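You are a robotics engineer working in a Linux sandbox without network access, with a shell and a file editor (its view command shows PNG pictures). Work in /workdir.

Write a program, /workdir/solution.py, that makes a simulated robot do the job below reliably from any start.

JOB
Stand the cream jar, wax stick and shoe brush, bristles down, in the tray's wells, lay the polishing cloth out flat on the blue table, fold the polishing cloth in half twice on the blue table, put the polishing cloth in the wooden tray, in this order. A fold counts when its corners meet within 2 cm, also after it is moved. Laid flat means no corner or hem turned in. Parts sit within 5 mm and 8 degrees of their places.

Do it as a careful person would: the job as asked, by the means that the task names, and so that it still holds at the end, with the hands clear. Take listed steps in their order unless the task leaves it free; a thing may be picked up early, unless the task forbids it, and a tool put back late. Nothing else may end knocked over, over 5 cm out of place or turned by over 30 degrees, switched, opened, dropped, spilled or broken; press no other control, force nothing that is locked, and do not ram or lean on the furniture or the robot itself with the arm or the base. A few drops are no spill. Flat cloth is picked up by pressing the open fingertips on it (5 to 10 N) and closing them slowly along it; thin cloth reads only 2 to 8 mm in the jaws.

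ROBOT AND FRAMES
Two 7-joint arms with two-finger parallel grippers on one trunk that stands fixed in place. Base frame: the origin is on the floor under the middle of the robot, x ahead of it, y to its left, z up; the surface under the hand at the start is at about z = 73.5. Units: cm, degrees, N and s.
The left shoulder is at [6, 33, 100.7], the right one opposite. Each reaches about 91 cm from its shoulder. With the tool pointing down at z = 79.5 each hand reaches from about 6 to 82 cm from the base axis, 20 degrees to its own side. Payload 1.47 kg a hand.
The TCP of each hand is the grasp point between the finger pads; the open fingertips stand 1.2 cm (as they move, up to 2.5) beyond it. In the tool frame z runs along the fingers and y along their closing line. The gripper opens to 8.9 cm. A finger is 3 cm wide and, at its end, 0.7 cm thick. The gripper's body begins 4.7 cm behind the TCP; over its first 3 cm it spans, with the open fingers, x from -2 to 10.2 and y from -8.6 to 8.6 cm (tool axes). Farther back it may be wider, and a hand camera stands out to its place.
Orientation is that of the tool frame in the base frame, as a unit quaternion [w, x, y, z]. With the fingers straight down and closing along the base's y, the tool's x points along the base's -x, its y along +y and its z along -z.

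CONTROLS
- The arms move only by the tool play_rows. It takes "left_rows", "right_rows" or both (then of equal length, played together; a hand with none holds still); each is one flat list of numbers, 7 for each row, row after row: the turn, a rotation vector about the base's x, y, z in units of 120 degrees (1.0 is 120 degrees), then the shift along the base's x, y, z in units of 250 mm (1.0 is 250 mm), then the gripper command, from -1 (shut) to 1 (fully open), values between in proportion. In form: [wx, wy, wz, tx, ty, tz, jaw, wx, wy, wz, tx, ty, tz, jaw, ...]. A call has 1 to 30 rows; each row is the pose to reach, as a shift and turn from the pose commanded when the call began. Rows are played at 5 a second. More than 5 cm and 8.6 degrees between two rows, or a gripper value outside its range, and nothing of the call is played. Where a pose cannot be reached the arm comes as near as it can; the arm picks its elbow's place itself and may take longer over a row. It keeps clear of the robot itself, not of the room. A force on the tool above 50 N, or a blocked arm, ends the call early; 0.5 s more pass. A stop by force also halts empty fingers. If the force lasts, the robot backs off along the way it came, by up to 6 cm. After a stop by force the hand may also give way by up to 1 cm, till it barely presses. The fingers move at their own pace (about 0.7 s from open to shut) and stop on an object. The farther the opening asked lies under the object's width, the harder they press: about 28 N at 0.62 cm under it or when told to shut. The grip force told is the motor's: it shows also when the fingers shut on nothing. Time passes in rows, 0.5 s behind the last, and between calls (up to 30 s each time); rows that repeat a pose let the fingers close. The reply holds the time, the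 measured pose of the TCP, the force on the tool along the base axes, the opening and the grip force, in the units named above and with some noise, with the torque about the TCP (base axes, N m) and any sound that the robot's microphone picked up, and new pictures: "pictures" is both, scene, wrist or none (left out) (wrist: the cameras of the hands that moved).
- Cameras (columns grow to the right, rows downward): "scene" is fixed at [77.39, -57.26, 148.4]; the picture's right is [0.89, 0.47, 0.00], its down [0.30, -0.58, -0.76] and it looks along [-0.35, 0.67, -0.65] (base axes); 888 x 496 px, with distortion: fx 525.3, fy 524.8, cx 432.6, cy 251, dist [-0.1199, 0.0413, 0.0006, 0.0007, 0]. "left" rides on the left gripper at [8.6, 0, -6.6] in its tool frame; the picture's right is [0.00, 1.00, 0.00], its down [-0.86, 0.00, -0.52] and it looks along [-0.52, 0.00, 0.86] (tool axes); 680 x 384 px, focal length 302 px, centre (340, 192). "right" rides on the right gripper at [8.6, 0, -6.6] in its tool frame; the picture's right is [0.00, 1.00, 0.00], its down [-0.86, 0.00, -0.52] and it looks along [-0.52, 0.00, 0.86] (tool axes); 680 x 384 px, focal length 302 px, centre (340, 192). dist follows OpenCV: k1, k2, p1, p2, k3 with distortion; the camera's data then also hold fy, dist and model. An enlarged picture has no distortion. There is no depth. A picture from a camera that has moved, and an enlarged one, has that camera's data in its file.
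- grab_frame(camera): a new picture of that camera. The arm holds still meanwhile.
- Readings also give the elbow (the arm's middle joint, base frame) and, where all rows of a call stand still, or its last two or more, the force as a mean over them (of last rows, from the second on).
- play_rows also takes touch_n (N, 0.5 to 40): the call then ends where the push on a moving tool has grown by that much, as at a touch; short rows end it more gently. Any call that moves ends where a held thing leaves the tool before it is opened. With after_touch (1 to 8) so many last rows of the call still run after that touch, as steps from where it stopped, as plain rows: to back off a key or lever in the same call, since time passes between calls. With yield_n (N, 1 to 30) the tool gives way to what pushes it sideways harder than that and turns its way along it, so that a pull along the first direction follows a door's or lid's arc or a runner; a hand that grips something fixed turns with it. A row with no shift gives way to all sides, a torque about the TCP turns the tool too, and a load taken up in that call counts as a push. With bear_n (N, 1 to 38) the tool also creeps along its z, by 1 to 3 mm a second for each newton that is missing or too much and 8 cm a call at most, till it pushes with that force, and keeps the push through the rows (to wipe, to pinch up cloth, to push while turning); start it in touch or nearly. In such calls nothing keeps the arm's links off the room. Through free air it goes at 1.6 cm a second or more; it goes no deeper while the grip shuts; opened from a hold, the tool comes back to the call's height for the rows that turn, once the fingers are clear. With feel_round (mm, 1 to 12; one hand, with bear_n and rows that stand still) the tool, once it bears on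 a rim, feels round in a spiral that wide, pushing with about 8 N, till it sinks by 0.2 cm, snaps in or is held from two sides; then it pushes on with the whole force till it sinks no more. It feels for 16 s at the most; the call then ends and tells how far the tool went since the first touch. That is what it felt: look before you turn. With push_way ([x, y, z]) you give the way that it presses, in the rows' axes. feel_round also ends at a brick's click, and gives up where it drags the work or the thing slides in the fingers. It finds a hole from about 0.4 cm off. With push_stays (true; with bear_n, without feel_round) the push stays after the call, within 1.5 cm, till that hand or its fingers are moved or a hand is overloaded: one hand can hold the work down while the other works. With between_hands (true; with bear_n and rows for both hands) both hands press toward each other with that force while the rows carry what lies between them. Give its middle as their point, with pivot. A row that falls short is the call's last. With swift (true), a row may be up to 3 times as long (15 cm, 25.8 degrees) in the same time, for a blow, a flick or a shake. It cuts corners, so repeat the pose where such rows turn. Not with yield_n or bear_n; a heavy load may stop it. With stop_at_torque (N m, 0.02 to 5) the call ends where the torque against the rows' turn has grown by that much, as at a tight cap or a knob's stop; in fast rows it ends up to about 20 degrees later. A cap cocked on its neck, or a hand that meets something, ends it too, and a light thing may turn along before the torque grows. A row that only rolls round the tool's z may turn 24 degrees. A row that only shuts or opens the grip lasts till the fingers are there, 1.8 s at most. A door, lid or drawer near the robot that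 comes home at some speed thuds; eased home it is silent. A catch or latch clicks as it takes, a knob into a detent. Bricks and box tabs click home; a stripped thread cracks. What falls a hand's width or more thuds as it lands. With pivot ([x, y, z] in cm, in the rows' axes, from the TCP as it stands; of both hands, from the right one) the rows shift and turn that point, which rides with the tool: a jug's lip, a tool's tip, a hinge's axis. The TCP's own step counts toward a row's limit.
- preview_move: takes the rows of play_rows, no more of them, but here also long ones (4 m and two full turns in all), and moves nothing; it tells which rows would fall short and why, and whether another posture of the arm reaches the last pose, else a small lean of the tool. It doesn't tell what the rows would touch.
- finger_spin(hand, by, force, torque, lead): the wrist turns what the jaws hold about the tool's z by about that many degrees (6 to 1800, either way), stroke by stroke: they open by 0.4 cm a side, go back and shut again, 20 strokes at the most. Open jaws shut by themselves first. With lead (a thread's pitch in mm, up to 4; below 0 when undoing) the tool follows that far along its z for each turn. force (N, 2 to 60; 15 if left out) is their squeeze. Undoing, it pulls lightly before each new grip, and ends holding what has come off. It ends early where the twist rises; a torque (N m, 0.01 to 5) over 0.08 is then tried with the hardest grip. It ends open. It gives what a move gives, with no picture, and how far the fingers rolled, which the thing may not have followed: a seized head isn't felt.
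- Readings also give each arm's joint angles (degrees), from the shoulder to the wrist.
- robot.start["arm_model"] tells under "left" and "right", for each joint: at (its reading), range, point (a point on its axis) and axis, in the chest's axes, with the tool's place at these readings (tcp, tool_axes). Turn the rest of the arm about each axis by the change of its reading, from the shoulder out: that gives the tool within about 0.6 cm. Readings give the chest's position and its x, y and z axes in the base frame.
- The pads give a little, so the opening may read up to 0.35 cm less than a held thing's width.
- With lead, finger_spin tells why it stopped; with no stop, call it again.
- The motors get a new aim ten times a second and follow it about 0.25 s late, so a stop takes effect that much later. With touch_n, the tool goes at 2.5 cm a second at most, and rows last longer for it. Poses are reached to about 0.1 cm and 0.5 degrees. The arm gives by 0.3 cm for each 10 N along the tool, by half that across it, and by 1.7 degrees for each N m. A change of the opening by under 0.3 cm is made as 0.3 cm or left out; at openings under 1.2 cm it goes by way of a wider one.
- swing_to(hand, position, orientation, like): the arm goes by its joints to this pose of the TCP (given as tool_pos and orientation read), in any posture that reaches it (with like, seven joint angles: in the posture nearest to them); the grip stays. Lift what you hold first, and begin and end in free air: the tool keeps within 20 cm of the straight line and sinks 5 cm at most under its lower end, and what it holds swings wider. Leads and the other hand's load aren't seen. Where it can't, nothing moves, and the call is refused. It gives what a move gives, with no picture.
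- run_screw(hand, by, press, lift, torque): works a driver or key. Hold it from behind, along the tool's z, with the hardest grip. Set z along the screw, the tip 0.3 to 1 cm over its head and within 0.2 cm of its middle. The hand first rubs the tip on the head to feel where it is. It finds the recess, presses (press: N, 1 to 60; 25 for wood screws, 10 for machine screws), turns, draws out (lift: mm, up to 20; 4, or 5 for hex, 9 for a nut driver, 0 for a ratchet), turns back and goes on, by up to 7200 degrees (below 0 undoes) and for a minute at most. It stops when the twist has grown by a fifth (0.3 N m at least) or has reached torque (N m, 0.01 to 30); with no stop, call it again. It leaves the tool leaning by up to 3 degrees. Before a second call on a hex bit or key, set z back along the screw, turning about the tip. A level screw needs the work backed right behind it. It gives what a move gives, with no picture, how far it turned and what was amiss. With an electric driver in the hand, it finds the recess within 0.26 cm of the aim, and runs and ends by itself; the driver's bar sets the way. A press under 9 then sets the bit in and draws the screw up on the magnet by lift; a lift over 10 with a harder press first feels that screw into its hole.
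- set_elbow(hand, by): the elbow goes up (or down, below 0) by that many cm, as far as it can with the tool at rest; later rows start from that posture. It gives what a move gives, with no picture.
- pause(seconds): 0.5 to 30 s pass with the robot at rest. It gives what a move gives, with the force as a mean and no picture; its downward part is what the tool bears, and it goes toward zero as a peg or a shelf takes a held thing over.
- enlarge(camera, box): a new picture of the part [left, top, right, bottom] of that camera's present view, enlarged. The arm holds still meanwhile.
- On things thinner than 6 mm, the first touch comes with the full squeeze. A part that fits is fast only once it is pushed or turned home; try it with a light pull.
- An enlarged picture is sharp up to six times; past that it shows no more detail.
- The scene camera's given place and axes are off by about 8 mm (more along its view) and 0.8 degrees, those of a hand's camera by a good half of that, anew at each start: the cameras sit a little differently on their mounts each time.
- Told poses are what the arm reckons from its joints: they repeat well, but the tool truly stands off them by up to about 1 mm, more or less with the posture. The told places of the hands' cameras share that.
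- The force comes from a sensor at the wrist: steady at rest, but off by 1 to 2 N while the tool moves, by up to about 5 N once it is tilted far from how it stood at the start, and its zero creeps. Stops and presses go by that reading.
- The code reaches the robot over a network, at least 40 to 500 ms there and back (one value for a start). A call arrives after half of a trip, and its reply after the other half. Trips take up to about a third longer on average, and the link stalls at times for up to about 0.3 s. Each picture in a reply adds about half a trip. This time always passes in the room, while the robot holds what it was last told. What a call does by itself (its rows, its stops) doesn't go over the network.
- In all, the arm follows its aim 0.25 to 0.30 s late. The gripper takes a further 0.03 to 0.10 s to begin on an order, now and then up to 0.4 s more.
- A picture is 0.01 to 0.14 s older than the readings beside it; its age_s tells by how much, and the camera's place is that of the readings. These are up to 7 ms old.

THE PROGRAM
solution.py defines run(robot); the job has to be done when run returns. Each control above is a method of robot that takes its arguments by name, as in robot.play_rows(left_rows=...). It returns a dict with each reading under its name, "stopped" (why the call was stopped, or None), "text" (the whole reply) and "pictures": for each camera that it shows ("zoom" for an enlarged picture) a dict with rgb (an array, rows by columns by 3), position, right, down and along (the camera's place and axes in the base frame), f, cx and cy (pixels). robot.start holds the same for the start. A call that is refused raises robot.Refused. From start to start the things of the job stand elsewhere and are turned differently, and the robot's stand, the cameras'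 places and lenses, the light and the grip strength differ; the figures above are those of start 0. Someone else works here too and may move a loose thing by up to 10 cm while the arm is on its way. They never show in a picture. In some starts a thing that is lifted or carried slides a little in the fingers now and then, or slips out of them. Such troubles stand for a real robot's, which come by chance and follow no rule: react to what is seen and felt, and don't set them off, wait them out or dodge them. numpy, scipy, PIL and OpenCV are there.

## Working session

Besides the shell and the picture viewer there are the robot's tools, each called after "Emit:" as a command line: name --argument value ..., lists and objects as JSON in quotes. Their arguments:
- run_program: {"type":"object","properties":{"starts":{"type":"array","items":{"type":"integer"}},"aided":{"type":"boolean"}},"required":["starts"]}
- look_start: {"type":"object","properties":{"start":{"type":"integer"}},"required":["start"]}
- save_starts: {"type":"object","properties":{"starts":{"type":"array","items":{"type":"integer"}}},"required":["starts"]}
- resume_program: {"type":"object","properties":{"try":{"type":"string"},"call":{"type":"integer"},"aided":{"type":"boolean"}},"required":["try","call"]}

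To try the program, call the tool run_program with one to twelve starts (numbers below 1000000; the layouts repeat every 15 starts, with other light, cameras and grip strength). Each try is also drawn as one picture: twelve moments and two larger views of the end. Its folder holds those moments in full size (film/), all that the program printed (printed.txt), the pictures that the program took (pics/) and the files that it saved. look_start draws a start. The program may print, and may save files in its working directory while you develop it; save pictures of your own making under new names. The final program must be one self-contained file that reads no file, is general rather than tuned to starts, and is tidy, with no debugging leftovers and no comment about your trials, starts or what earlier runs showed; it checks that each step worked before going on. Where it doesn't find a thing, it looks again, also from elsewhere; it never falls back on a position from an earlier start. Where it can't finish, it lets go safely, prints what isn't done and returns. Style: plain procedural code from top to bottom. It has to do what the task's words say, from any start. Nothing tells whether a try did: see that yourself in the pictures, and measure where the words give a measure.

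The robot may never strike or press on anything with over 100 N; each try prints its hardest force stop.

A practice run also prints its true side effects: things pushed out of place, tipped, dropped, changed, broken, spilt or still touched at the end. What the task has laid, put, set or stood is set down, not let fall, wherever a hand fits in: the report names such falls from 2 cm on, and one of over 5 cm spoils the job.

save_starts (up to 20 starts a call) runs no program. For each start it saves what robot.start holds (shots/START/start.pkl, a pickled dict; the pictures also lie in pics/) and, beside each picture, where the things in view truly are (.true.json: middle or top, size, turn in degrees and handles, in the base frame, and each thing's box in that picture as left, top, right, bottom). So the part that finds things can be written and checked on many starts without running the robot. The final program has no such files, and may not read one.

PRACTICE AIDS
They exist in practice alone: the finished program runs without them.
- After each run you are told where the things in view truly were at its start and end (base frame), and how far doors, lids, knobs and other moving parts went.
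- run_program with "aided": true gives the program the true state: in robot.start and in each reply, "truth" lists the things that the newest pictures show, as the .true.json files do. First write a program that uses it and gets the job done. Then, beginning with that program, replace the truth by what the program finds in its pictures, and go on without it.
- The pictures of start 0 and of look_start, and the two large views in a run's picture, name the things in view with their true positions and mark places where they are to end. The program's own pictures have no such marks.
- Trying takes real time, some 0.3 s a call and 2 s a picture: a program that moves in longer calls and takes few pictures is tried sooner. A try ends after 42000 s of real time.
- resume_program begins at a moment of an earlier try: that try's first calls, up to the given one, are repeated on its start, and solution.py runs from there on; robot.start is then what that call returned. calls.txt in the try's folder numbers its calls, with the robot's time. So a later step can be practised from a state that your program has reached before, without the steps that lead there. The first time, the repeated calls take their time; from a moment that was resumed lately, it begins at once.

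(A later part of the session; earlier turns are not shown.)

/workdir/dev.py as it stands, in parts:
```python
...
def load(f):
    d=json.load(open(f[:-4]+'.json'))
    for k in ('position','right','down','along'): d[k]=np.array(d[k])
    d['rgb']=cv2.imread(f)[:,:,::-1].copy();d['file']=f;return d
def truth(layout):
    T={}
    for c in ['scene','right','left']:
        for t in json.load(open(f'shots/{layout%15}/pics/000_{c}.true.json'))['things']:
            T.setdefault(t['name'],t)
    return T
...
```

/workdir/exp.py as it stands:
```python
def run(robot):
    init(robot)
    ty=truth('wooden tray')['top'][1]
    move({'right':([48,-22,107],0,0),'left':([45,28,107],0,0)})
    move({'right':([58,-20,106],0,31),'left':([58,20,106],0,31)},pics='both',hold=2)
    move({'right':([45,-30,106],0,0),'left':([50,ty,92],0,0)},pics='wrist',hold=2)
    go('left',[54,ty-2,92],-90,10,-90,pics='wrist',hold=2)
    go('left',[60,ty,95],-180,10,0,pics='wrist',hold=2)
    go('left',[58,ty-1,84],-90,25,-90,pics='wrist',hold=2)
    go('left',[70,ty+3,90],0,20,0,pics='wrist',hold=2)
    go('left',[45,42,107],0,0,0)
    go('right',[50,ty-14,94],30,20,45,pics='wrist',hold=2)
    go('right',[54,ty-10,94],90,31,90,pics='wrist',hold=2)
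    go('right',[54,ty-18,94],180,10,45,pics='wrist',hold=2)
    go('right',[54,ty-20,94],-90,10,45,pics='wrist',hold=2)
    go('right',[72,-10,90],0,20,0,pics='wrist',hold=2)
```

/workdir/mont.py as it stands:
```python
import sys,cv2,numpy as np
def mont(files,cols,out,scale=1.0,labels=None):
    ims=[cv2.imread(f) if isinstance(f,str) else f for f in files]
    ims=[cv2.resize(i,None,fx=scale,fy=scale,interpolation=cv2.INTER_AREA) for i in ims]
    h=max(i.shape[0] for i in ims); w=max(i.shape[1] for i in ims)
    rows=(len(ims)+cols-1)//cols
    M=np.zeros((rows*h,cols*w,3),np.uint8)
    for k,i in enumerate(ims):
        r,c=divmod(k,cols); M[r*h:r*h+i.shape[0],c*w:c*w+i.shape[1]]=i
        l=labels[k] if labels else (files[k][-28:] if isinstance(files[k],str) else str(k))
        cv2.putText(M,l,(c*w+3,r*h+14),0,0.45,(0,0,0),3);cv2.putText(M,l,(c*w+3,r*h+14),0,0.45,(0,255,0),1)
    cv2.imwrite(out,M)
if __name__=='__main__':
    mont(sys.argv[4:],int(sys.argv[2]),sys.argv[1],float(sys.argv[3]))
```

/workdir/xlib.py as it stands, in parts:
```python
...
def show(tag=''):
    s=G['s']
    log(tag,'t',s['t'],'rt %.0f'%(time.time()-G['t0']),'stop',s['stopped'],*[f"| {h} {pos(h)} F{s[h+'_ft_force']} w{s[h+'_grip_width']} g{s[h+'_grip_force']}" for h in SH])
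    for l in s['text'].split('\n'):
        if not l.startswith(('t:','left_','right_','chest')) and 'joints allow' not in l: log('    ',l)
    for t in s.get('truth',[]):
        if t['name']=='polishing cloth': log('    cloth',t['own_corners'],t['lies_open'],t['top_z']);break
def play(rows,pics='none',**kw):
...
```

View /workdir/tmp/a.png

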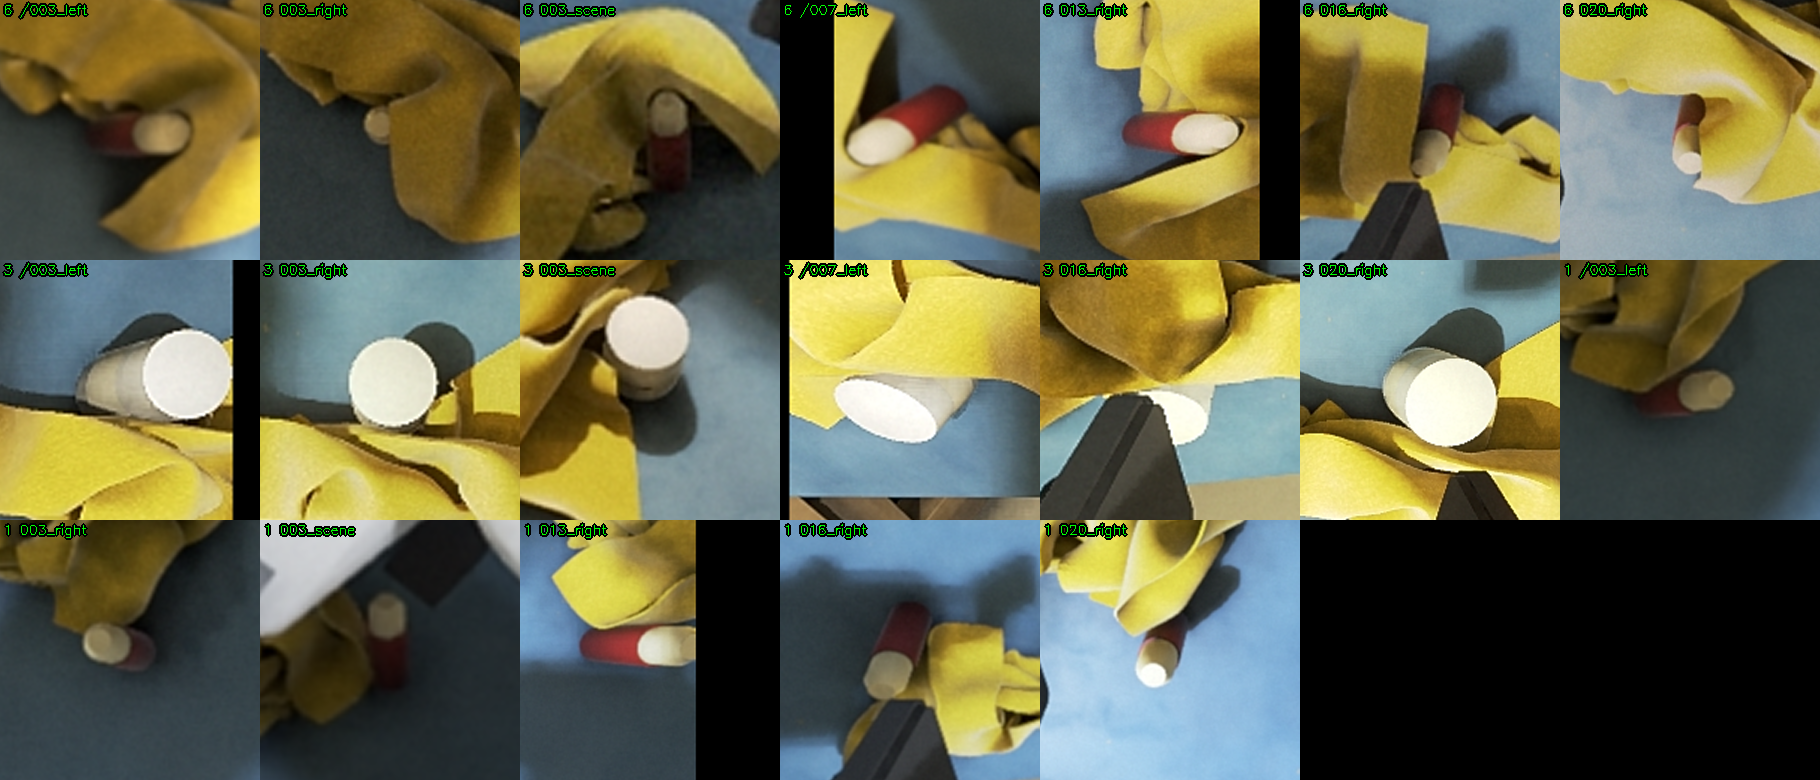

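```bash
cd /workdir; mkdir -p src; cat > src/a_core.py <<'E'
"""Stand the jar, wax stick and brush in the tray; spread, fold and stow the cloth.

Lengths are in cm and angles in degrees, in the robot's base frame.  A hand pose is
(position, heading of the tool's x axis, lean), where the lean is a horizontal vector
that tells which way and by how many degrees the fingers point off the vertical.
"""
import cv2
import numpy as np
from scipy import ndimage
from scipy.optimize import least_squares
from scipy.spatial.transform import Rotation
import time, pickle  #DBG
np.set_printoptions(precision=2, suppress=True, linewidth=200)  #DBG

HANDS = ("left", "right")
OTHER = {"left": "right", "right": "left"}
SIDE = {"left": 1.0, "right": -1.0}
SHOULDER = {"left": np.array([6.0, 33.0, 100.7]), "right": np.array([6.0, -33.0, 100.7])}
ARM_LENGTH, WRIST_BACK, WRIST_ASIDE = 64.9, 24.7, 7.6
FULL_OPEN = 8.89
CAMERA_IN_TOOL = np.array([8.6, 0.0, -6.6])
CAMERA_PITCH = 31.0
UP = np.array([0.0, 0.0, 1.0])

TRAY_SIZE, TRAY_HEIGHT, TRAY_FLOOR = (27.0, 20.0), 2.6, 0.6
BAY_MIDDLE, BAY_SIZE = np.array([-3.5, 0.0]), 18.8
WELLS = {"cream jar": np.array([9.75, -3.05]), "wax stick": np.array([9.75, -7.8]),
         "shoe brush": np.array([9.75, 4.75])}
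CLOTH_SIZE = 30.0

S = {}
LOG = [None]  #DBG
def note(*a):  #DBG
    if LOG[0] is None: LOG[0] = open('log.txt', 'w'); LOG.append(time.time())  #DBG
    print('[%.0f/%.0f #%d]' % (S.get('now', {}).get('t', 0), time.time() - LOG[1], S.get('calls', 0)), *[round(float(x), 2) if isinstance(x, (float, np.floating)) else x for x in a], file=LOG[0], flush=True)  #DBG
def tr(name, key=None):  #DBG
    for t in S.get('truth', []):  #DBG
        if t['name'] == name and (key is None or key in t): return t if key is None else t[key]  #DBG


# ---------------------------------------------------------------- geometry

def unit(v):
    v = np.asarray(v, float)
    return v / np.maximum(np.linalg.norm(v, axis=-1, keepdims=True), 1e-9)


def length(v):
    return np.linalg.norm(v, axis=-1)


def way(angle):
    return np.array([np.cos(np.radians(angle)), np.sin(np.radians(angle))])


def angle_of(v):
    return float(np.degrees(np.arctan2(v[1], v[0])))


def nearest_turn(angle, to, period=360.0):
    return angle + period * round((to - angle) / period)


def at_height(xy, height):
    """The point at this height over the table."""
    return np.array([xy[0], xy[1], S["z"] + height])


def about(axis, angle):
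    return Rotation.from_rotvec(np.radians(angle) * np.asarray(axis, float)).as_matrix()


def tool_axes(heading, lean):
    leaning = Rotation.from_rotvec(np.radians([lean[1], -lean[0], 0.0])).as_matrix()
    return leaning @ about(UP, heading) @ np.diag([1.0, -1.0, -1.0])


def heading_and_lean(axes, near):
    z = axes[:, 2]
    lean = unit(z[:2]) * np.degrees(np.arctan2(length(z[:2]), -z[2]))
    x = Rotation.from_rotvec(np.radians([-lean[1], lean[0], 0.0])).apply(axes[:, 0])
    return nearest_turn(angle_of(x), near), lean


def pose(position, heading, lean=(0.0, 0.0)):
    return np.array(position, float), float(heading), np.array(lean, float)


def shifted(hand_pose, by):
    return pose(hand_pose[0] + by, hand_pose[1], hand_pose[2])


def tip_length(opening):
    """How far the fingertips stand beyond the TCP."""
    return float(np.interp(opening, [0, 1.5, 3, 5, 7, 8.9], [2.45, 2.5, 2.47, 2.3, 1.87, 1.25]))


def outward(hand, point):
    return angle_of(np.asarray(point)[:2] - SHOULDER[hand][:2])


def spare_reach(hand, hand_pose):
    """How much arm length is left at this pose; below zero it is out of reach."""
    position, heading, lean = hand_pose
    if abs(heading - outward(hand, position)) > 158:
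        return -99.0
    z = tool_axes(heading, lean)[:, 2]
    arm = position - WRIST_BACK * z - SHOULDER[hand]
    along = arm @ z
    return ARM_LENGTH - np.hypot(along, length(arm - along * z) - WRIST_ASIDE)


def reaching(hand, position, heading, lean=(0.0, 0.0), spare=1.0):
    """This pose, with the fingers leaning outward as far as is needed to reach it."""
    for extra in range(0, 60, 2):
        candidate = pose(position, heading, np.array(lean) + extra * way(outward(hand, position)))
        if spare_reach(hand, candidate) >= spare:
            break
    return candidate


# ---------------------------------------------------------------- motion

def tcp(hand):
    return np.array(S["now"][hand + "_tool_pos"], float)


def axes_now(hand):
    w, x, y, z = S["now"][hand + "_orientation"]
    return Rotation.from_quat([x, y, z, w]).as_matrix()


def pose_now(hand):
    roll = SIDE[hand] * S["now"][hand + "_joint angles"][6]
    return pose(tcp(hand), *heading_and_lean(axes_now(hand), outward(hand, tcp(hand)) + roll))


def opening(hand):
    return float(S["now"][hand + "_grip_width"])


def force(hand):
    return np.array(S["now"][hand + "_ft_force"], float)


def jaw_command(width):
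    return float(np.clip(2 * width / FULL_OPEN - 1, -1, 1))


def play(rows, **options):
    """Play rows for one or both hands; tells whether the call was stopped early."""
    flat = {hand + "_rows": [float(v) for row in own for v in row] for hand, own in rows.items()}
    S["now"] = S["robot"].play_rows(pictures="none", **flat, **options)
    S['calls'] = S.get('calls', 0) + 1; S['truth'] = S['now'].get('truth', [])  #DBG
    for l in S['now']['text'].split('\n'):  #DBG
        if not l.startswith(('t:', 'left_', 'right_', 'chest')) and 'joints allow' not in l and 'as much as was asked' not in l: note('   !!', l[:230])  #DBG
    return bool(S["now"]["stopped"])


def move(paths, step=4.0, widths=None, settle=1, **options):
    """Take each hand through its list of poses, in step; tells whether it was stopped."""
    S["width"].update(widths or {})
    track = {hand: [pose_now(hand)] for hand in paths}
    for leg in zip(*paths.values()):
        starts = [track[hand][-1] for hand in paths]
        count = max(max(length(b[0] - a[0]) / step, np.hypot(b[1] - a[1], length(b[2] - a[2])) / 7.8)
                    for a, b in zip(starts, leg))
        count = max(1, int(np.ceil(count)))
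        for hand, a, b in zip(paths, starts, leg):
            track[hand] += [tuple(u + (v - u) * (i + 1) / count for u, v in zip(a, b)) for i in range(count)]
    for hand in paths:
        track[hand] += [track[hand][-1]] * settle
    for first in range(0, len(track[hand]) - 1, 30):
        rows = {}
        for hand, own in track.items():
            origin, back = own[first][0], tool_axes(*own[first][1:]).T
            rows[hand] = [[*Rotation.from_matrix(tool_axes(h, lean) @ back).as_rotvec(degrees=True) / 120,
                           *(p - origin) / 25, jaw_command(S["width"][hand])]
                          for p, h, lean in own[first + 1:first + 31]]
        if play(rows, **options):
            return True
    return False


def go(hand, *poses, width=None, **options):
    return move({hand: list(poses)}, widths=None if width is None else {hand: width}, **options)


def set_jaws(widths, rows=1, wait=2, **options):
    """Open or shut the fingers over so many rows, with the hands at rest."""
    ramp = {hand: np.linspace(opening(hand), width, rows + 1)[1:] for hand, width in widths.items()}
    S["width"].update(widths)
    return play({hand: [[0] * 6 + [jaw_command(w)] for w in [*own, *[own[-1]] * wait]]
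                 for hand, own in ramp.items()}, **options)


def touch_down(hand, depth, push=3.0, step=0.3):
    """Lower the hand by at most this depth; tells whether it met something."""
    return go(hand, shifted(pose_now(hand), -depth * UP), step=step, settle=0, touch_n=push)


def parked(hand):
    return pose([36.0, SIDE[hand] * 42.0, S["z"] + 32.0], SIDE[hand] * 10.0)


def raised(hand, height):
    """The present pose, lifted to at least this height over the table."""
    position, heading, lean = pose_now(hand)
    return reaching(hand, at_height(position, max(height, position[2] - S["z"])), heading, lean, spare=0.3)


def park(*hands):
    hands = [hand for hand in hands if length(tcp(hand) - parked(hand)[0]) > 2]
    if hands:
        move({hand: [raised(hand, 18.0), parked(hand)] for hand in hands}, step=4.8, settle=0)


def travel(targets, widths=None, height=14.0):
    """Bring empty hands to these poses, keeping above the things on the table."""
    paths = {}
    for hand, target in targets.items():
        over = reaching(hand, at_height(target[0], max(height, target[0][2] - S["z"])), *target[1:], spare=0.3)
        paths[hand] = [raised(hand, height), over, target]
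    return move(paths, step=4.8, widths=widths)
E
cat > src/b_vision.py <<'E'


# ---------------------------------------------------------------- cameras

def take_picture(hand):
    """A picture from a hand's camera, with what is needed to measure in it."""
    reply = S["robot"].grab_frame(camera=hand)
    S['calls'] = S.get('calls', 0) + 1; S['truth'] = reply.get('truth', [])  #DBG
    return prepare(reply["pictures"][hand], hand, opening(hand))


def prepare(raw, hand, width):
    rgb = np.ascontiguousarray(raw["rgb"])
    picture = {"hand": hand, "width": width, "rgb": rgb, "f": raw["f"],
               "centre": np.array([raw["cx"], raw["cy"]]) - 0.5,
               "told_place": np.array(raw["position"], float),
               "told_axes": np.array([raw["right"], raw["down"], raw["along"]], float)}
    picture["log"] = np.log(cv2.GaussianBlur(rgb.astype(np.float32), (0, 0), 0.8) + 12)
    picture["clear"] = ~finger_mask(picture)
    picture['n'] = S.get('calls', 0)  #DBG
    return picture


def camera_of(picture, mount=None):
    """The camera's place and axes, corrected for how it sits on its mount."""
    mount = S["mount"][picture["hand"]] if mount is None else mount
    turn = Rotation.from_rotvec(np.radians(mount[3:])).as_matrix()
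    return picture["told_place"] + mount[:3] @ picture["told_axes"], turn @ picture["told_axes"]


def project(picture, points, mount=None):
    place, axes = camera_of(picture, mount)
    seen = (np.asarray(points) - place) @ axes.T
    return seen[..., :2] / np.maximum(seen[..., 2:], 0.1) * picture["f"] + picture["centre"]


def on_level(picture, pixels, height):
    """Where the rays through these pixels meet the level at this height over the table."""
    place, axes = camera_of(picture)
    flat = (np.asarray(pixels, float) - picture["centre"]) / picture["f"]
    rays = flat @ axes[:2] + axes[2]
    return place + rays * (S["z"] + height - place[2]) / np.minimum(rays[..., 2:], -0.05)


def sample(image, pixels):
    """The image's values at these pixels; zero outside it."""
    grid = np.asarray(pixels, np.float32).reshape(-1, pixels.shape[-2], 2)
    values = cv2.remap(np.asarray(image, np.float32), grid, None, cv2.INTER_LINEAR)
    return values.reshape(pixels.shape[:-1] + image.shape[2:])


def hull_mask(picture, points, grow=0):
    mask = np.zeros(picture["rgb"].shape[:2], np.uint8)
    pixels = np.clip(project(picture, points), -3000, 3000)
    cv2.fillConvexPoly(mask, cv2.convexHull(np.round(pixels).astype(np.int32)), 1)
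    return (cv2.dilate(mask, np.ones((2 * grow + 1,) * 2, np.uint8)) if grow else mask) > 0


def finger_mask(picture):
    """The pixels that the camera's own fingers may cover."""
    right, down, along = picture["told_axes"]
    sin, cos = np.sin(np.radians(CAMERA_PITCH)), np.cos(np.radians(CAMERA_PITCH))
    axes = np.array([-cos * down - sin * along, right, cos * along - sin * down])
    half, tip = picture["width"] / 2, tip_length(picture["width"])
    mask = np.zeros(picture["rgb"].shape[:2], bool)
    for side in (-1, 1):
        finger = np.array([[x, side * (half + y), tip - back] for x in (-1.55, 1.55)
                           for back, thick in ((0, 0.7), (1.5, 1.35), (5.0, 2.4), (6.5, 4.0)) for y in (0, thick)])
        mask |= hull_mask(picture, picture["told_place"] + (finger - CAMERA_IN_TOOL) @ axes,
                          grow=4 if S["mount"][picture["hand"]].any() else 16)
    return mask


def view_pose(hand, xy, height, heading=0.0, slant=0.0):
    """The pose whose camera looks at this spot from this height, slanting back by so much."""
    lean = (CAMERA_PITCH - slant) * way(heading)
    place = at_height(np.asarray(xy[:2]) + height * np.tan(np.radians(slant)) * way(heading), height)
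    return pose(place - tool_axes(heading, lean) @ CAMERA_IN_TOOL, heading, lean)


def colours(picture):
    """Masks of the blue table, the yellow cloth, red, wood and pale things."""
    if "blue" not in picture:
        log = picture["log"]
        warm, yellow = log[..., 0] - log[..., 1], log[..., 1] - log[..., 2]
        clear = picture["clear"]
        picture["blue"] = clear & (warm + 0.6 * yellow < -0.1)
        picture["red"] = clear & (warm > 0.5) & (yellow < 0.3)
        picture["cloth"] = clear & (yellow > 0.42 + 0.9 * np.maximum(warm, 0)) & (warm > -0.1)
        picture["pale"] = clear & ~picture["blue"] & (warm < 0.16) & (yellow < 0.38) & (log[..., 1] > 4.3)
        picture["wood"] = clear & (warm > 0.08) & (yellow > 0.15) & ~picture["cloth"] & ~picture["red"]
    return picture


def find_edges(picture, points, tangents, reach):
    """Look across a model's edge for the picture's edge: its pixels, normals and strength."""
    pixels = project(picture, points)
    along = unit(project(picture, points + 0.05 * tangents) - pixels)
    normals = along[:, ::-1] * [1, -1]
    steps = np.arange(-reach - 1.0, reach + 1.01, 0.5)
    lines = pixels[:, None] + normals[:, None] * steps[:, None]
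    profile = sum(sample(picture["log"], lines + k * along[:, None]) for k in (-1.5, 0, 1.5)) / 3
    slope = np.diff(np.exp(profile / 2), axis=1)
    grey = slope.mean(2, keepdims=True)
    slope = np.hypot(grey[..., 0], 1.5 * length(slope - grey))
    middles = (steps[1:] + steps[:-1]) / 2
    peaks = (slope[:, 1:-1] >= slope[:, :-2]) & (slope[:, 1:-1] >= slope[:, 2:])
    best = np.argmax(peaks * slope[:, 1:-1] * np.exp(-0.7 * (middles[1:-1] / reach) ** 2), axis=1) + 1
    before, peak, after = (slope[np.arange(len(best)), best + k] for k in (-1, 0, 1))
    offset = middles[best] + 0.25 * np.clip((after - before) / np.maximum(2 * peak - before - after, 1e-6), -1, 1)
    seen = sample(picture["clear"], lines).min(1) > 0.99
    strength = np.clip((peak - 0.04) / 0.12, 0, 1) * peaks.any(1)
    return pixels + normals * offset[:, None], normals, np.where(seen, strength, -1.0)


# ---------------------------------------------------------------- table and tray

def outline(corners, spacing):
    """Points along a closed polygon, with its direction at each."""
    points, tangents = [], []
    for a, b in zip(corners, np.roll(corners, -1, 0)):
        count = max(1, int(round(length(b - a) / spacing)))
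        points += [a + (b - a) * (i + 0.5) / count for i in range(count)]
        tangents += [unit(b - a)] * count
    return np.array(points), np.array(tangents)


def rectangle(middle, size):
    return np.asarray(middle) + np.array([[-1, -1], [1, -1], [1, 1], [-1, 1]]) * np.asarray(size) / 2


def circle(middle, radius, count=24):
    return np.asarray(middle) + radius * way(np.arange(count) * 360 / count).T


def tray_rims():
    rims = [outline(rectangle((0, 0), TRAY_SIZE), 1.0), outline(rectangle(BAY_MIDDLE, (BAY_SIZE,) * 2), 1.0),
            outline(rectangle(WELLS["shoe brush"], (3.8, 8.9)), 0.5),
            outline(circle(WELLS["cream jar"], 2.37), 1.0), outline(circle(WELLS["wax stick"], 1.27, 16), 1.0)]
    return [np.pad(np.vstack(part), ((0, 0), (0, 1))) for part in zip(*rims)]


def on_tray(points, height=TRAY_HEIGHT, tray=None):
    """Base coordinates of points that are given along the tray's own axes."""
    x, y, turn = S["tray"] if tray is None else tray
    points = np.asarray(points, float)[..., :2]
    return points @ about(UP, turn).T[:2] + [x, y, S["z"] + height]


def map_points(low, high, cell, height):
    xs, ys = np.arange(low[0], high[0], cell), np.arange(low[1], high[1], cell)
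    return np.stack(np.broadcast_arrays(xs[:, None], ys[None], S["z"] + height), -1)


def search_tray(pictures):
    """The tray's rough place and turn: where its rims meet the most edges."""
    cell = 0.25
    grid = map_points((25, -55), (95, 55), cell, TRAY_HEIGHT)
    slopes, seen = 0.0, 0.0
    for picture in pictures:
        pixels = project(picture, grid)
        clear = ndimage.minimum_filter(sample(picture["clear"], pixels), 7) > 0.99
        level = cv2.GaussianBlur(sample(picture["log"][..., 0], pixels), (0, 0), 1.0)
        slope = np.stack(np.gradient(level), -1)
        slopes = slopes + slope / np.hypot(length(slope), 0.04)[..., None] * clear[..., None]
        seen = seen + clear
    slopes = slopes / np.maximum(seen, 1)[..., None]
    points, tangents = tray_rims()
    outside = np.abs(points[:, :2] / TRAY_SIZE).max(1) > 0.499
    best = (-np.inf, None)
    for turn in np.arange(-180, 180, 2.0):
        spin = about(UP, turn)[:2, :2]
        cells = np.round(points[:, :2] @ spin.T / cell).astype(int) + 70
        normals = (tangents[:, [1, 0]] * [1, -1]) @ spin.T * np.where(outside, -1, 1)[:, None]
        kernel = np.zeros((141, 141, 2), np.float32)
        np.add.at(kernel, tuple(cells.T), normals)
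        score = sum(cv2.filter2D(slopes[..., k].astype(np.float32), -1, kernel[..., k],
                                 borderType=cv2.BORDER_CONSTANT) for k in (0, 1))
        if score.max() > best[0]:
            best = (score.max(), [*grid[np.unravel_index(score.argmax(), score.shape)][:2], turn])
    note('search_tray', best[0] / len(points), np.array(best[1]))  #DBG
    return np.array(best[1])


def fit_tray(pictures, tray, calibrate=False, reaches=(6, 4, 2.5, 2)):
    """Refine the tray's place, and the cameras' mounts if asked; also tells the share that fits."""
    points, tangents = tray_rims()
    hands = sorted({picture["hand"] for picture in pictures}) if calibrate else []
    start = np.concatenate([tray, *[S["mount"][hand] for hand in hands]])
    values = start.copy()

    def misfit(trial):
        mounts = {hand: trial[3 + 6 * i:9 + 6 * i] for i, hand in enumerate(hands)}
        rims = on_tray(points, tray=trial[:3])
        errors = [((project(picture, rims, mounts.get(picture["hand"])) - found) * normals).sum(1)
                  * np.maximum(strength, 0) for picture, (found, normals, strength) in zip(pictures, edges)]
        return np.concatenate([*errors, 0.1 * (trial[:3] - start[:3]), trial[3:]])

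    for reach in reaches:
        rims, turned = on_tray(points, tray=values[:3]), tangents @ about(UP, values[2]).T
        edges = [find_edges(picture, rims, turned, reach) for picture in pictures]
        values = least_squares(misfit, values, loss="cauchy", f_scale=reach / 4, max_nfev=12).x
        S["mount"].update({hand: values[3 + 6 * i:9 + 6 * i] for i, hand in enumerate(hands)})
    strength = np.concatenate([edge[2] for edge in edges])
    fits = (np.abs(misfit(values)[:len(strength)]) < 1.0) & (strength > 0.5)
    return values[:3], fits.sum() / max((strength >= 0).sum(), 40)


def measure_table(pictures):
    """The blue table's lowest and highest x and y."""
    grid = map_points((20, -70), (105, 70), 0.4, 0.0)
    blue = np.any([sample(colours(picture)["blue"], project(picture, grid)) > 0.5 for picture in pictures], 0)
    labels, count = ndimage.label(ndimage.binary_opening(blue, iterations=2))
    if not count:
        return None
    spots = grid[labels == np.argmax(np.bincount(labels[labels > 0]))][:, :2]
    return np.percentile(spots, [0.1, 99.9], axis=0) + [[-0.2], [0.2]]
E
cat > build.py <<'E'
import sys,glob,re
parts=sorted(glob.glob('src/[a-y]_*.py'))
mode=sys.argv[1] if len(sys.argv)>1 else 'dbg'
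txt=''.join(open(p).read() for p in parts)
open('sol_lib.py','w').write(txt)
if mode=='final':
    txt=''.join(l for l in txt.splitlines(True) if not l.rstrip().endswith('#DBG'))
    txt=re.sub(r'\n{4,}','\n\n\n',txt)
elif mode!='dbg': txt+='\n\n'+open(mode).read()
open('solution.py','w').write(txt)
compile(txt,'solution.py','exec')
E
python3 build.py; cat > t_cal.py <<'E'
import sol_lib as L, dev, time, numpy as np, cv2
from sol_lib import *
from mont import mont
L.note=lambda *a:print('  ',*a)
def setup(s,run='005'):
    S.update(z=73.5,mount={h:np.zeros(6) for h in HANDS})
    P={f[-13:-4].strip('/'):prepare(dev.load(f),'left' if 'left' in f else 'right',8.89) for f in sorted(dev.glob.glob(f'runs/{run}_start{s}/pics/*_[lr]*.png'))}
    return P
if __name__=='__main__':
  ims=[]
  for s in (1,3,6,8):
    P=setup(s);t=time.time()
    sv=[P['003_left'],P['003_right']]
    tray=search_tray(sv);print(measure_table(sv),time.time()-t)
    for use in (['003_left','005_left','007_left','003_right','014_right','019_right'],[k for k in P if k[:3]!='000']):
        S['mount']={h:np.zeros(6) for h in HANDS}
        t2,q=fit_tray([P[k] for k in use],tray,True,(12,8,5,3,2,2))
        print(s,t2,round(q,2),S['mount'],time.time()-t)
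        print('     ',*[(np.round((r:=fit_tray([P[k]],t2))[0]-t2,2).tolist(),round(r[1],2).item()) for k in ['003_left','004_left','005_left','007_left','008_left','010_left','013_right','014_right','016_right','019_right']])
    S['tray']=t2
    for k in ['008_left','003_left']:
        p=P[k];p['clear']=~finger_mask(p);im=p['rgb'][:,:,::-1].copy();colours(p)
        for u in project(p,on_tray(tray_rims()[0])): cv2.circle(im,tuple(np.round(u).astype(int)),1,(0,255,0),-1)
        cv2.drawContours(im,cv2.findContours(p['clear'].astype('u1'),1,1)[0],-1,(0,0,255))
        ims.append(im)
    c=np.zeros_like(im)
    for k,col in dict(blue=(255,100,0),red=(0,0,255),cloth=(0,255,255),wood=(40,90,150),pale=(255,255,255)).items(): c[p[k]]=col
    ims.append(c)
  mont(ims,3,'tmp/a.png',0.9)
E
python3 t_cal.py
```

```text
   search_tray 0.6306252 [51.5 25.5  0. ]
[[ 34.6 -26.2]
 [ 84.2  37.8]] 1.6995041370391846
1 [51.94 24.95  0.13] 0.92 {'left': array([-0.09,  0.16, -0.09, -0.47, -0.42,  0.16]), 'right': array([ 0.26,  0.05, -0.14,  0.17, -0.44, -0.22])} 1.9013521671295166
      ([-0.01, 0.01, -0.03], 0.98) ([0.03, 0.03, -0.1], 0.99) ([-0.01, 0.03, -0.0], 0.99) ([-0.03, -0.01, 0.0], 0.99) ([-0.01, 0.03, 0.04], 0.85) ([-0.04, 0.0, 0.01], 0.93) ([0.07, 0.07, 0.05], 0.9) ([0.02, -0.01, 0.02], 0.98) ([-0.03, -0.07, 0.18], 0.92) ([0.06, -0.03, 0.24], 0.87)
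1 [51.95 24.97  0.05] 0.91 {'left': array([-0.09,  0.13, -0.05, -0.4 , -0.41,  0.1 ]), 'right': array([ 0.29,  0.12, -0.15,  0.09, -0.41, -0.26])} 2.37259840965271
      ([-0.01, 0.0, -0.02], 0.99) ([0.03, 0.01, -0.06], 0.99) ([-0.02, 0.01, -0.01], 0.99) ([-0.03, -0.01, 0.01], 0.97) ([-0.01, 0.01, 0.04], 0.89) ([-0.03, 0.0, 0.02], 0.93) ([0.07, 0.03, 0.09], 0.91) ([0.04, -0.04, 0.03], 0.97) ([0.0, -0.03, 0.18], 0.93) ([0.03, -0.03, 0.25], 0.87)
   search_tray 0.65132713 [52.    9.75  0.  ]
[[ 34.6 -41.8]
 [ 84.6  22.6]] 1.6950852870941162
3 [51.93 10.   -0.04] 0.94 {'left': array([ 0.31, -0.14,  0.11,  0.46,  0.91, -0.1 ]), 'right': array([-0.2 , -0.05,  0.21, -0.09, -0.09,  0.21])} 1.8588778972625732
      ([-0.0, -0.01, -0.04], 0.99) ([0.03, -0.1, -0.24], 0.86) ([0.01, -0.03, -0.04], 0.91) ([0.03, 0.03, -0.18], 0.91) ([-0.02, 0.01, -0.03], 0.91) ([-0.03, -0.04, -0.13], 0.87) ([0.04, 0.04, 0.05], 0.94) ([-0.01, 0.01, -0.04], 1.0) ([-0.03, 0.11, -0.05], 0.95) ([-0.04, 0.03, -0.02], 0.94)
3 [51.94  9.97  0.04] 0.91 {'left': array([ 0.21, -0.19,  0.13,  0.54,  0.73, -0.02]), 'right': array([-0.15,  0.03,  0.28, -0.19,  0.02,  0.28])} 2.3231656551361084
      ([-0.0, -0.01, -0.05], 1.0) ([0.03, -0.04, -0.17], 0.95) ([0.02, -0.02, -0.02], 0.93) ([0.02, -0.01, -0.09], 0.91) ([0.01, 0.0, -0.02], 0.95) ([-0.01, -0.01, -0.16], 0.88) ([-0.0, 0.04, 0.01], 0.95) ([-0.03, -0.0, -0.05], 0.96) ([-0.03, 0.07, -0.07], 0.97) ([-0.04, 0.04, 0.04], 0.93)
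   search_tray 0.75515026 [51.75 20.    0.  ]
[[ 35.  -32.2]
 [ 84.6  32.2]] 1.644507884979248
6 [51.97 20.02  0.11] 0.88 {'left': array([-0.06,  0.26,  0.09, -0.35,  0.37,  0.4 ]), 'right': array([-0.27, -0.11, -0.03,  0.2 ,  0.23,  0.5 ])} 1.8170404434204102
      ([-0.02, -0.01, -0.02], 0.98) ([-0.03, -0.03, -0.26], 0.96) ([-0.01, 0.02, -0.11], 0.94) ([-0.02, -0.04, -0.06], 0.98) ([-0.11, 0.12, 0.01], 0.78) ([-0.08, -0.09, 0.09], 0.93) ([-0.01, 0.08, 0.09], 0.92) ([0.02, 0.0, 0.15], 0.96) ([0.02, -0.17, 0.13], 0.85) ([0.13, 0.01, 0.23], 0.82)
6 [52.   20.02 -0.01] 0.85 {'left': array([-0.3 ,  0.09,  0.13, -0.13, -0.03,  0.24]), 'right': array([-0.29, -0.17, -0.05,  0.33,  0.12,  0.41])} 2.3171114921569824
      ([-0.03, -0.03, -0.08], 0.97) ([0.0, 0.01, -0.08], 0.96) ([0.0, -0.04, -0.08], 0.93) ([-0.09, -0.06, 0.06], 0.93) ([-0.02, 0.03, -0.03], 0.86) ([-0.03, 0.04, -0.1], 0.91) ([0.01, 0.03, 0.16], 0.92) ([0.05, 0.0, 0.2], 0.97) ([0.04, -0.1, 0.21], 0.94) ([0.07, 0.04, 0.29], 0.85)
   search_tray 0.80295664 [52.5  19.75  0.  ]
[[ 34.6 -32.2]
 [ 84.6  32.2]] 1.7034587860107422
8 [51.97 20.02  0.04] 0.95 {'left': array([-0.23,  0.38, -0.29,  0.09,  0.25,  0.14]), 'right': array([-0.45,  0.22, -0.1 , -0.09,  0.35,  0.36])} 1.883194923400879
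      ([-0.01, 0.0, -0.0], 0.98) ([-0.02, -0.05, -0.26], 0.97) ([-0.01, 0.0, -0.02], 0.97) ([-0.02, -0.0, -0.1], 0.99) ([-0.03, 0.09, 0.09], 0.85) ([-0.07, -0.03, -0.04], 0.93) ([0.02, 0.02, 0.04], 0.92) ([0.01, 0.0, 0.05], 0.99) ([0.01, -0.02, 0.12], 0.96) ([0.04, 0.01, 0.14], 0.91)
8 [51.97 20.    0.06] 0.93 {'left': array([-0.32,  0.22, -0.27,  0.33,  0.09,  0.16]), 'right': array([-0.45,  0.26, -0.08, -0.16,  0.36,  0.38])} 2.3778603076934814
      ([-0.03, -0.01, -0.02], 0.98) ([0.03, -0.01, -0.13], 0.99) ([-0.0, -0.02, -0.02], 0.96) ([-0.04, -0.03, -0.0], 0.97) ([0.0, 0.02, 0.06], 0.9) ([-0.01, -0.0, -0.07], 0.95) ([0.01, 0.02, 0.05], 0.93) ([0.02, 0.01, 0.04], 0.99) ([0.02, -0.01, 0.11], 0.96) ([0.02, 0.02, 0.13], 0.92)
```

View /workdir/tmp/a.png

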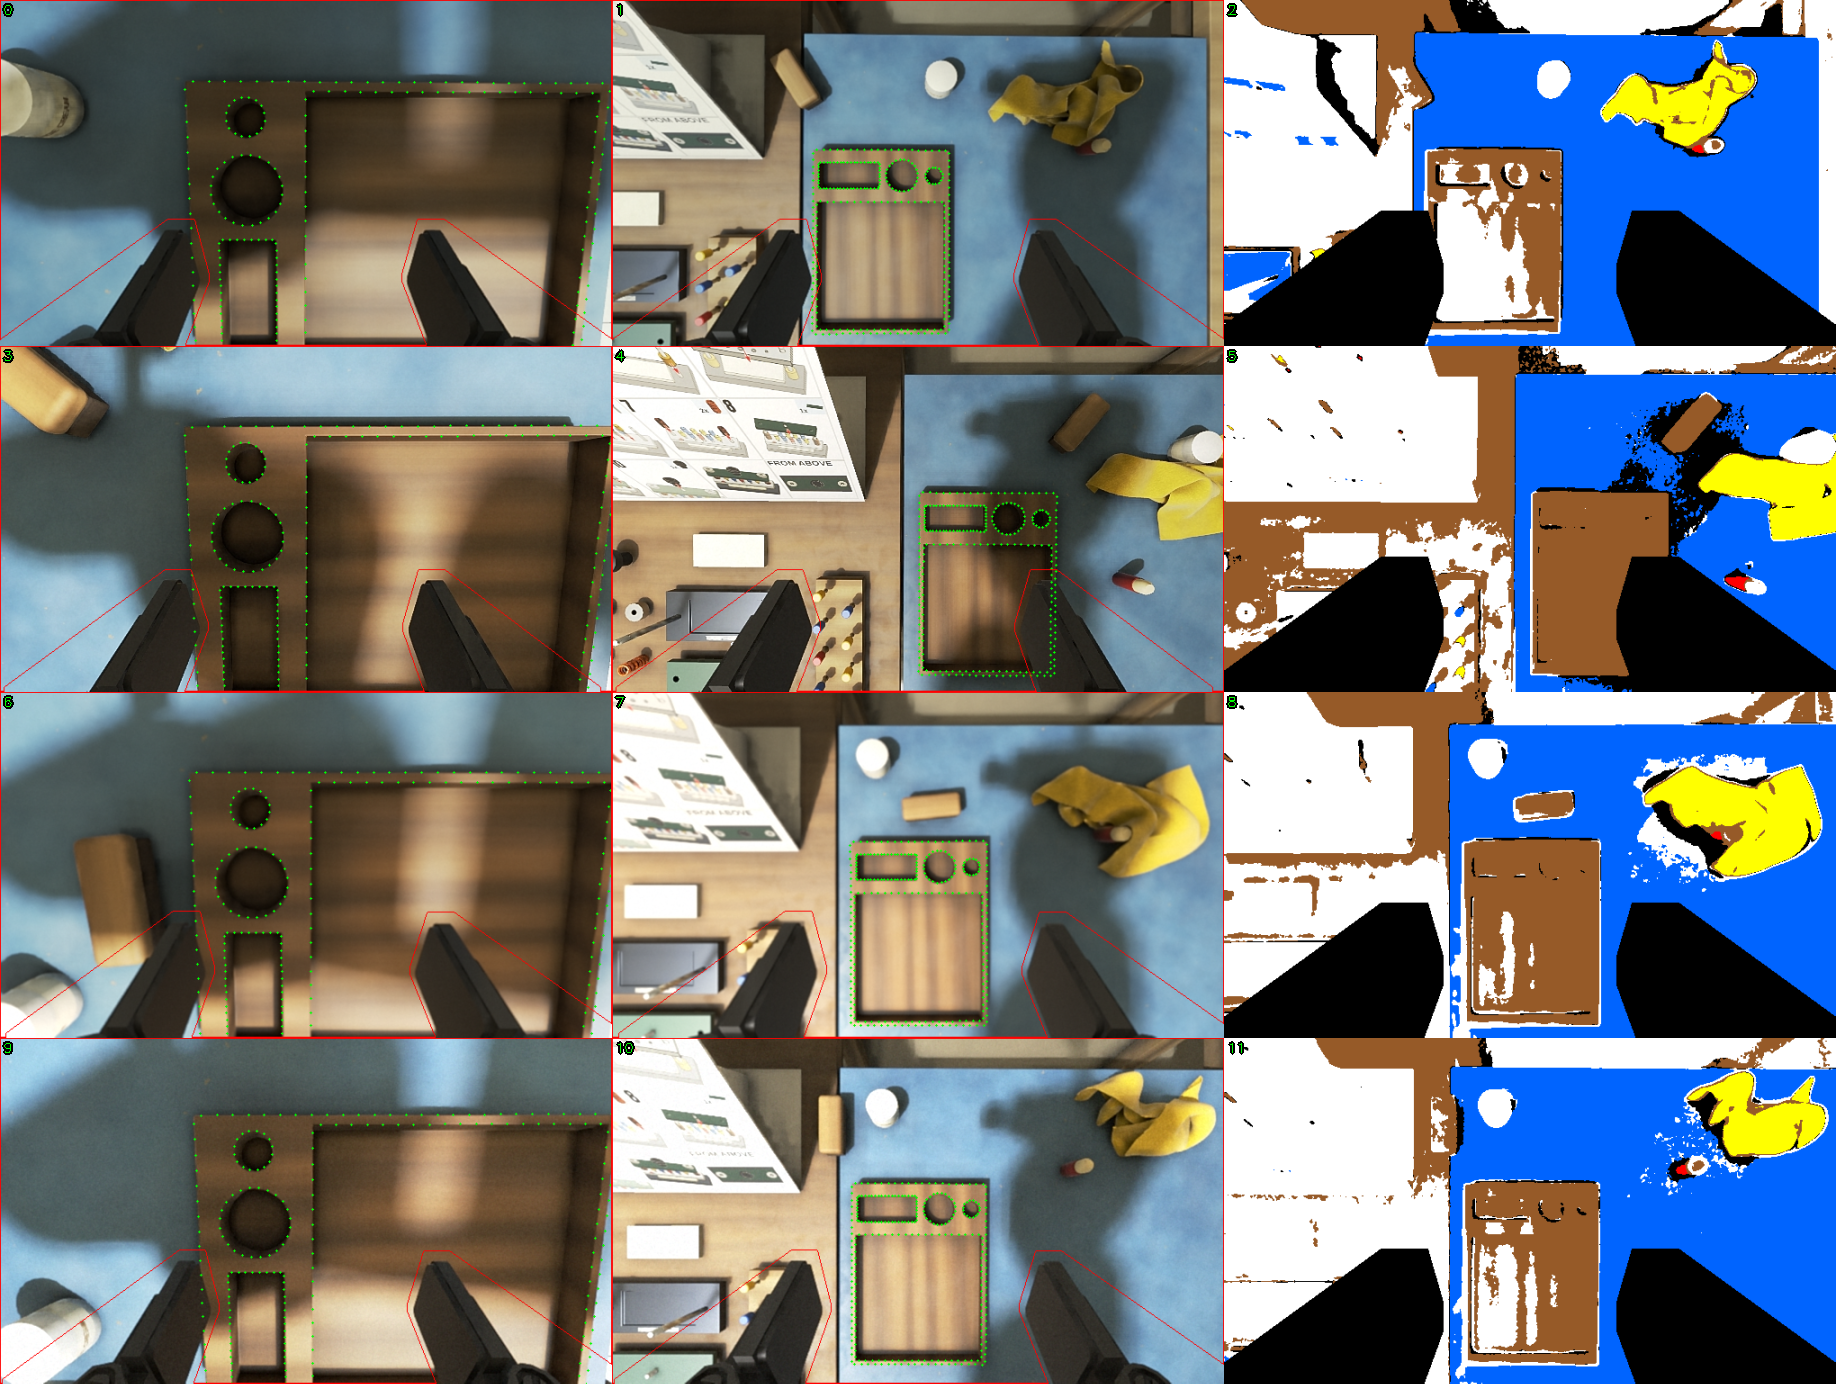

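```bash
cd /workdir; python3 - <<'E'
import re
s=open('src/b_vision.py').read()
s=s.replace("((0, 0.7), (1.5, 1.35), (5.0, 2.4), (6.5, 4.0))","((0.1, 0.6), (1.5, 1.1), (5.0, 1.9), (6.2, 2.6))").replace("(-1.55, 1.55)","(-1.5, 1.45)")
open('src/b_vision.py','w').write(s)
E
python3 build.py; cat > t_col.py <<'E'
from t_cal import *
import glob
fs=[(f,int(f.split('start')[1].split('/')[0])) for f in sorted(glob.glob('runs/005*/pics/*_[lr]*.png'))]+[(f'shots/{i}/pics/000_right.png',i) for i in range(35)]
S.update(z=73.5,mount={h:np.zeros(6) for h in HANDS})
W=900;plot=np.full((W,W,3),255,'u1');plot2=plot.copy()
def put(v,col,pl):
    for a,b in v: cv2.circle(pl,(int(300+a*500),int(650-b*450)),1,col,-1)
rng=np.random.default_rng(0);refs=[]
for f,s in fs:
    p=prepare(dev.load(f),'left' if 'left' in f else 'right',8.89);T=dev.truth(s);lg=p['log'];ch=np.stack([lg[...,0]-lg[...,1],lg[...,1]-lg[...,2]],-1)
    ty=T['wooden tray']['top'][1]
    blue=(ch[...,0]+0.6*ch[...,1]<-0.15)&p['clear']&(lg[...,2]>4.9)
    if blue.sum()<5000: continue
    ref=np.median(ch[blue],0);refs.append(ref)
    def pts(P,col,n=25):
        u=project(p,P);ok=(sample(p['clear'],u[None])[0]>.99)
        v=sample(ch,u[None])[0][ok][:n]
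        put(v,col,plot);put(v-ref+[-0.3,-0.2],col,plot2)
    U=lambda n,a,b,z:np.c_[rng.uniform(*a,n),rng.uniform(*b,n),np.full(n,z)]
    c=np.array(T['polishing cloth']['centre'])
    P=U(120,(36,82),(ty-50,ty-12),73.5);P=P[np.linalg.norm((P-c)[:,:2],axis=1)>15]
    for n in('cream jar','wax stick','shoe brush'): P=P[np.linalg.norm((P-T[n]['centre'])[:,:2],axis=1)>10]
    pts(P,(255,100,0),60)
    pts(U(20,(30,55),(ty-70,ty-54),73.5),(0,160,0));pts(U(20,(40,64),(ty-8,ty+8),75),(120,120,120))
    pts(U(8,(-.7,.7),(-.7,.7),1.9)+T['cream jar']['centre'],(0,0,0));pts(U(8,(-.6,.6),(-.6,.6),1.6)+T['shoe brush']['centre'],(255,0,255));pts(U(4,(-.2,.2),(-.2,.2),-1.3)+T['wax stick']['centre'],(0,0,255))
    pts(U(40,(-2,2),(-5,5),0.5)+c,(0,200,230),40)
print(np.mean(refs,0),np.std(refs,0),np.min(refs,0),np.max(refs,0))
for pl in(plot,plot2):
    for k in np.arange(-.6,1.4,.2): cv2.line(pl,(int(300+k*500),0),(int(300+k*500),W),(200,200,200) if abs(k)>.01 else (0,0,0));cv2.line(pl,(0,int(650-k*450)),(W,int(650-k*450)),(200,200,200) if abs(k)>.01 else (0,0,0))
cv2.imwrite('tmp/a.png',np.hstack([plot,plot2]))
E
python3 t_col.py
```

```text
[-0.23 -0.11] [0.04 0.04] [-0.32 -0.21] [-0.15 -0.01]
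```

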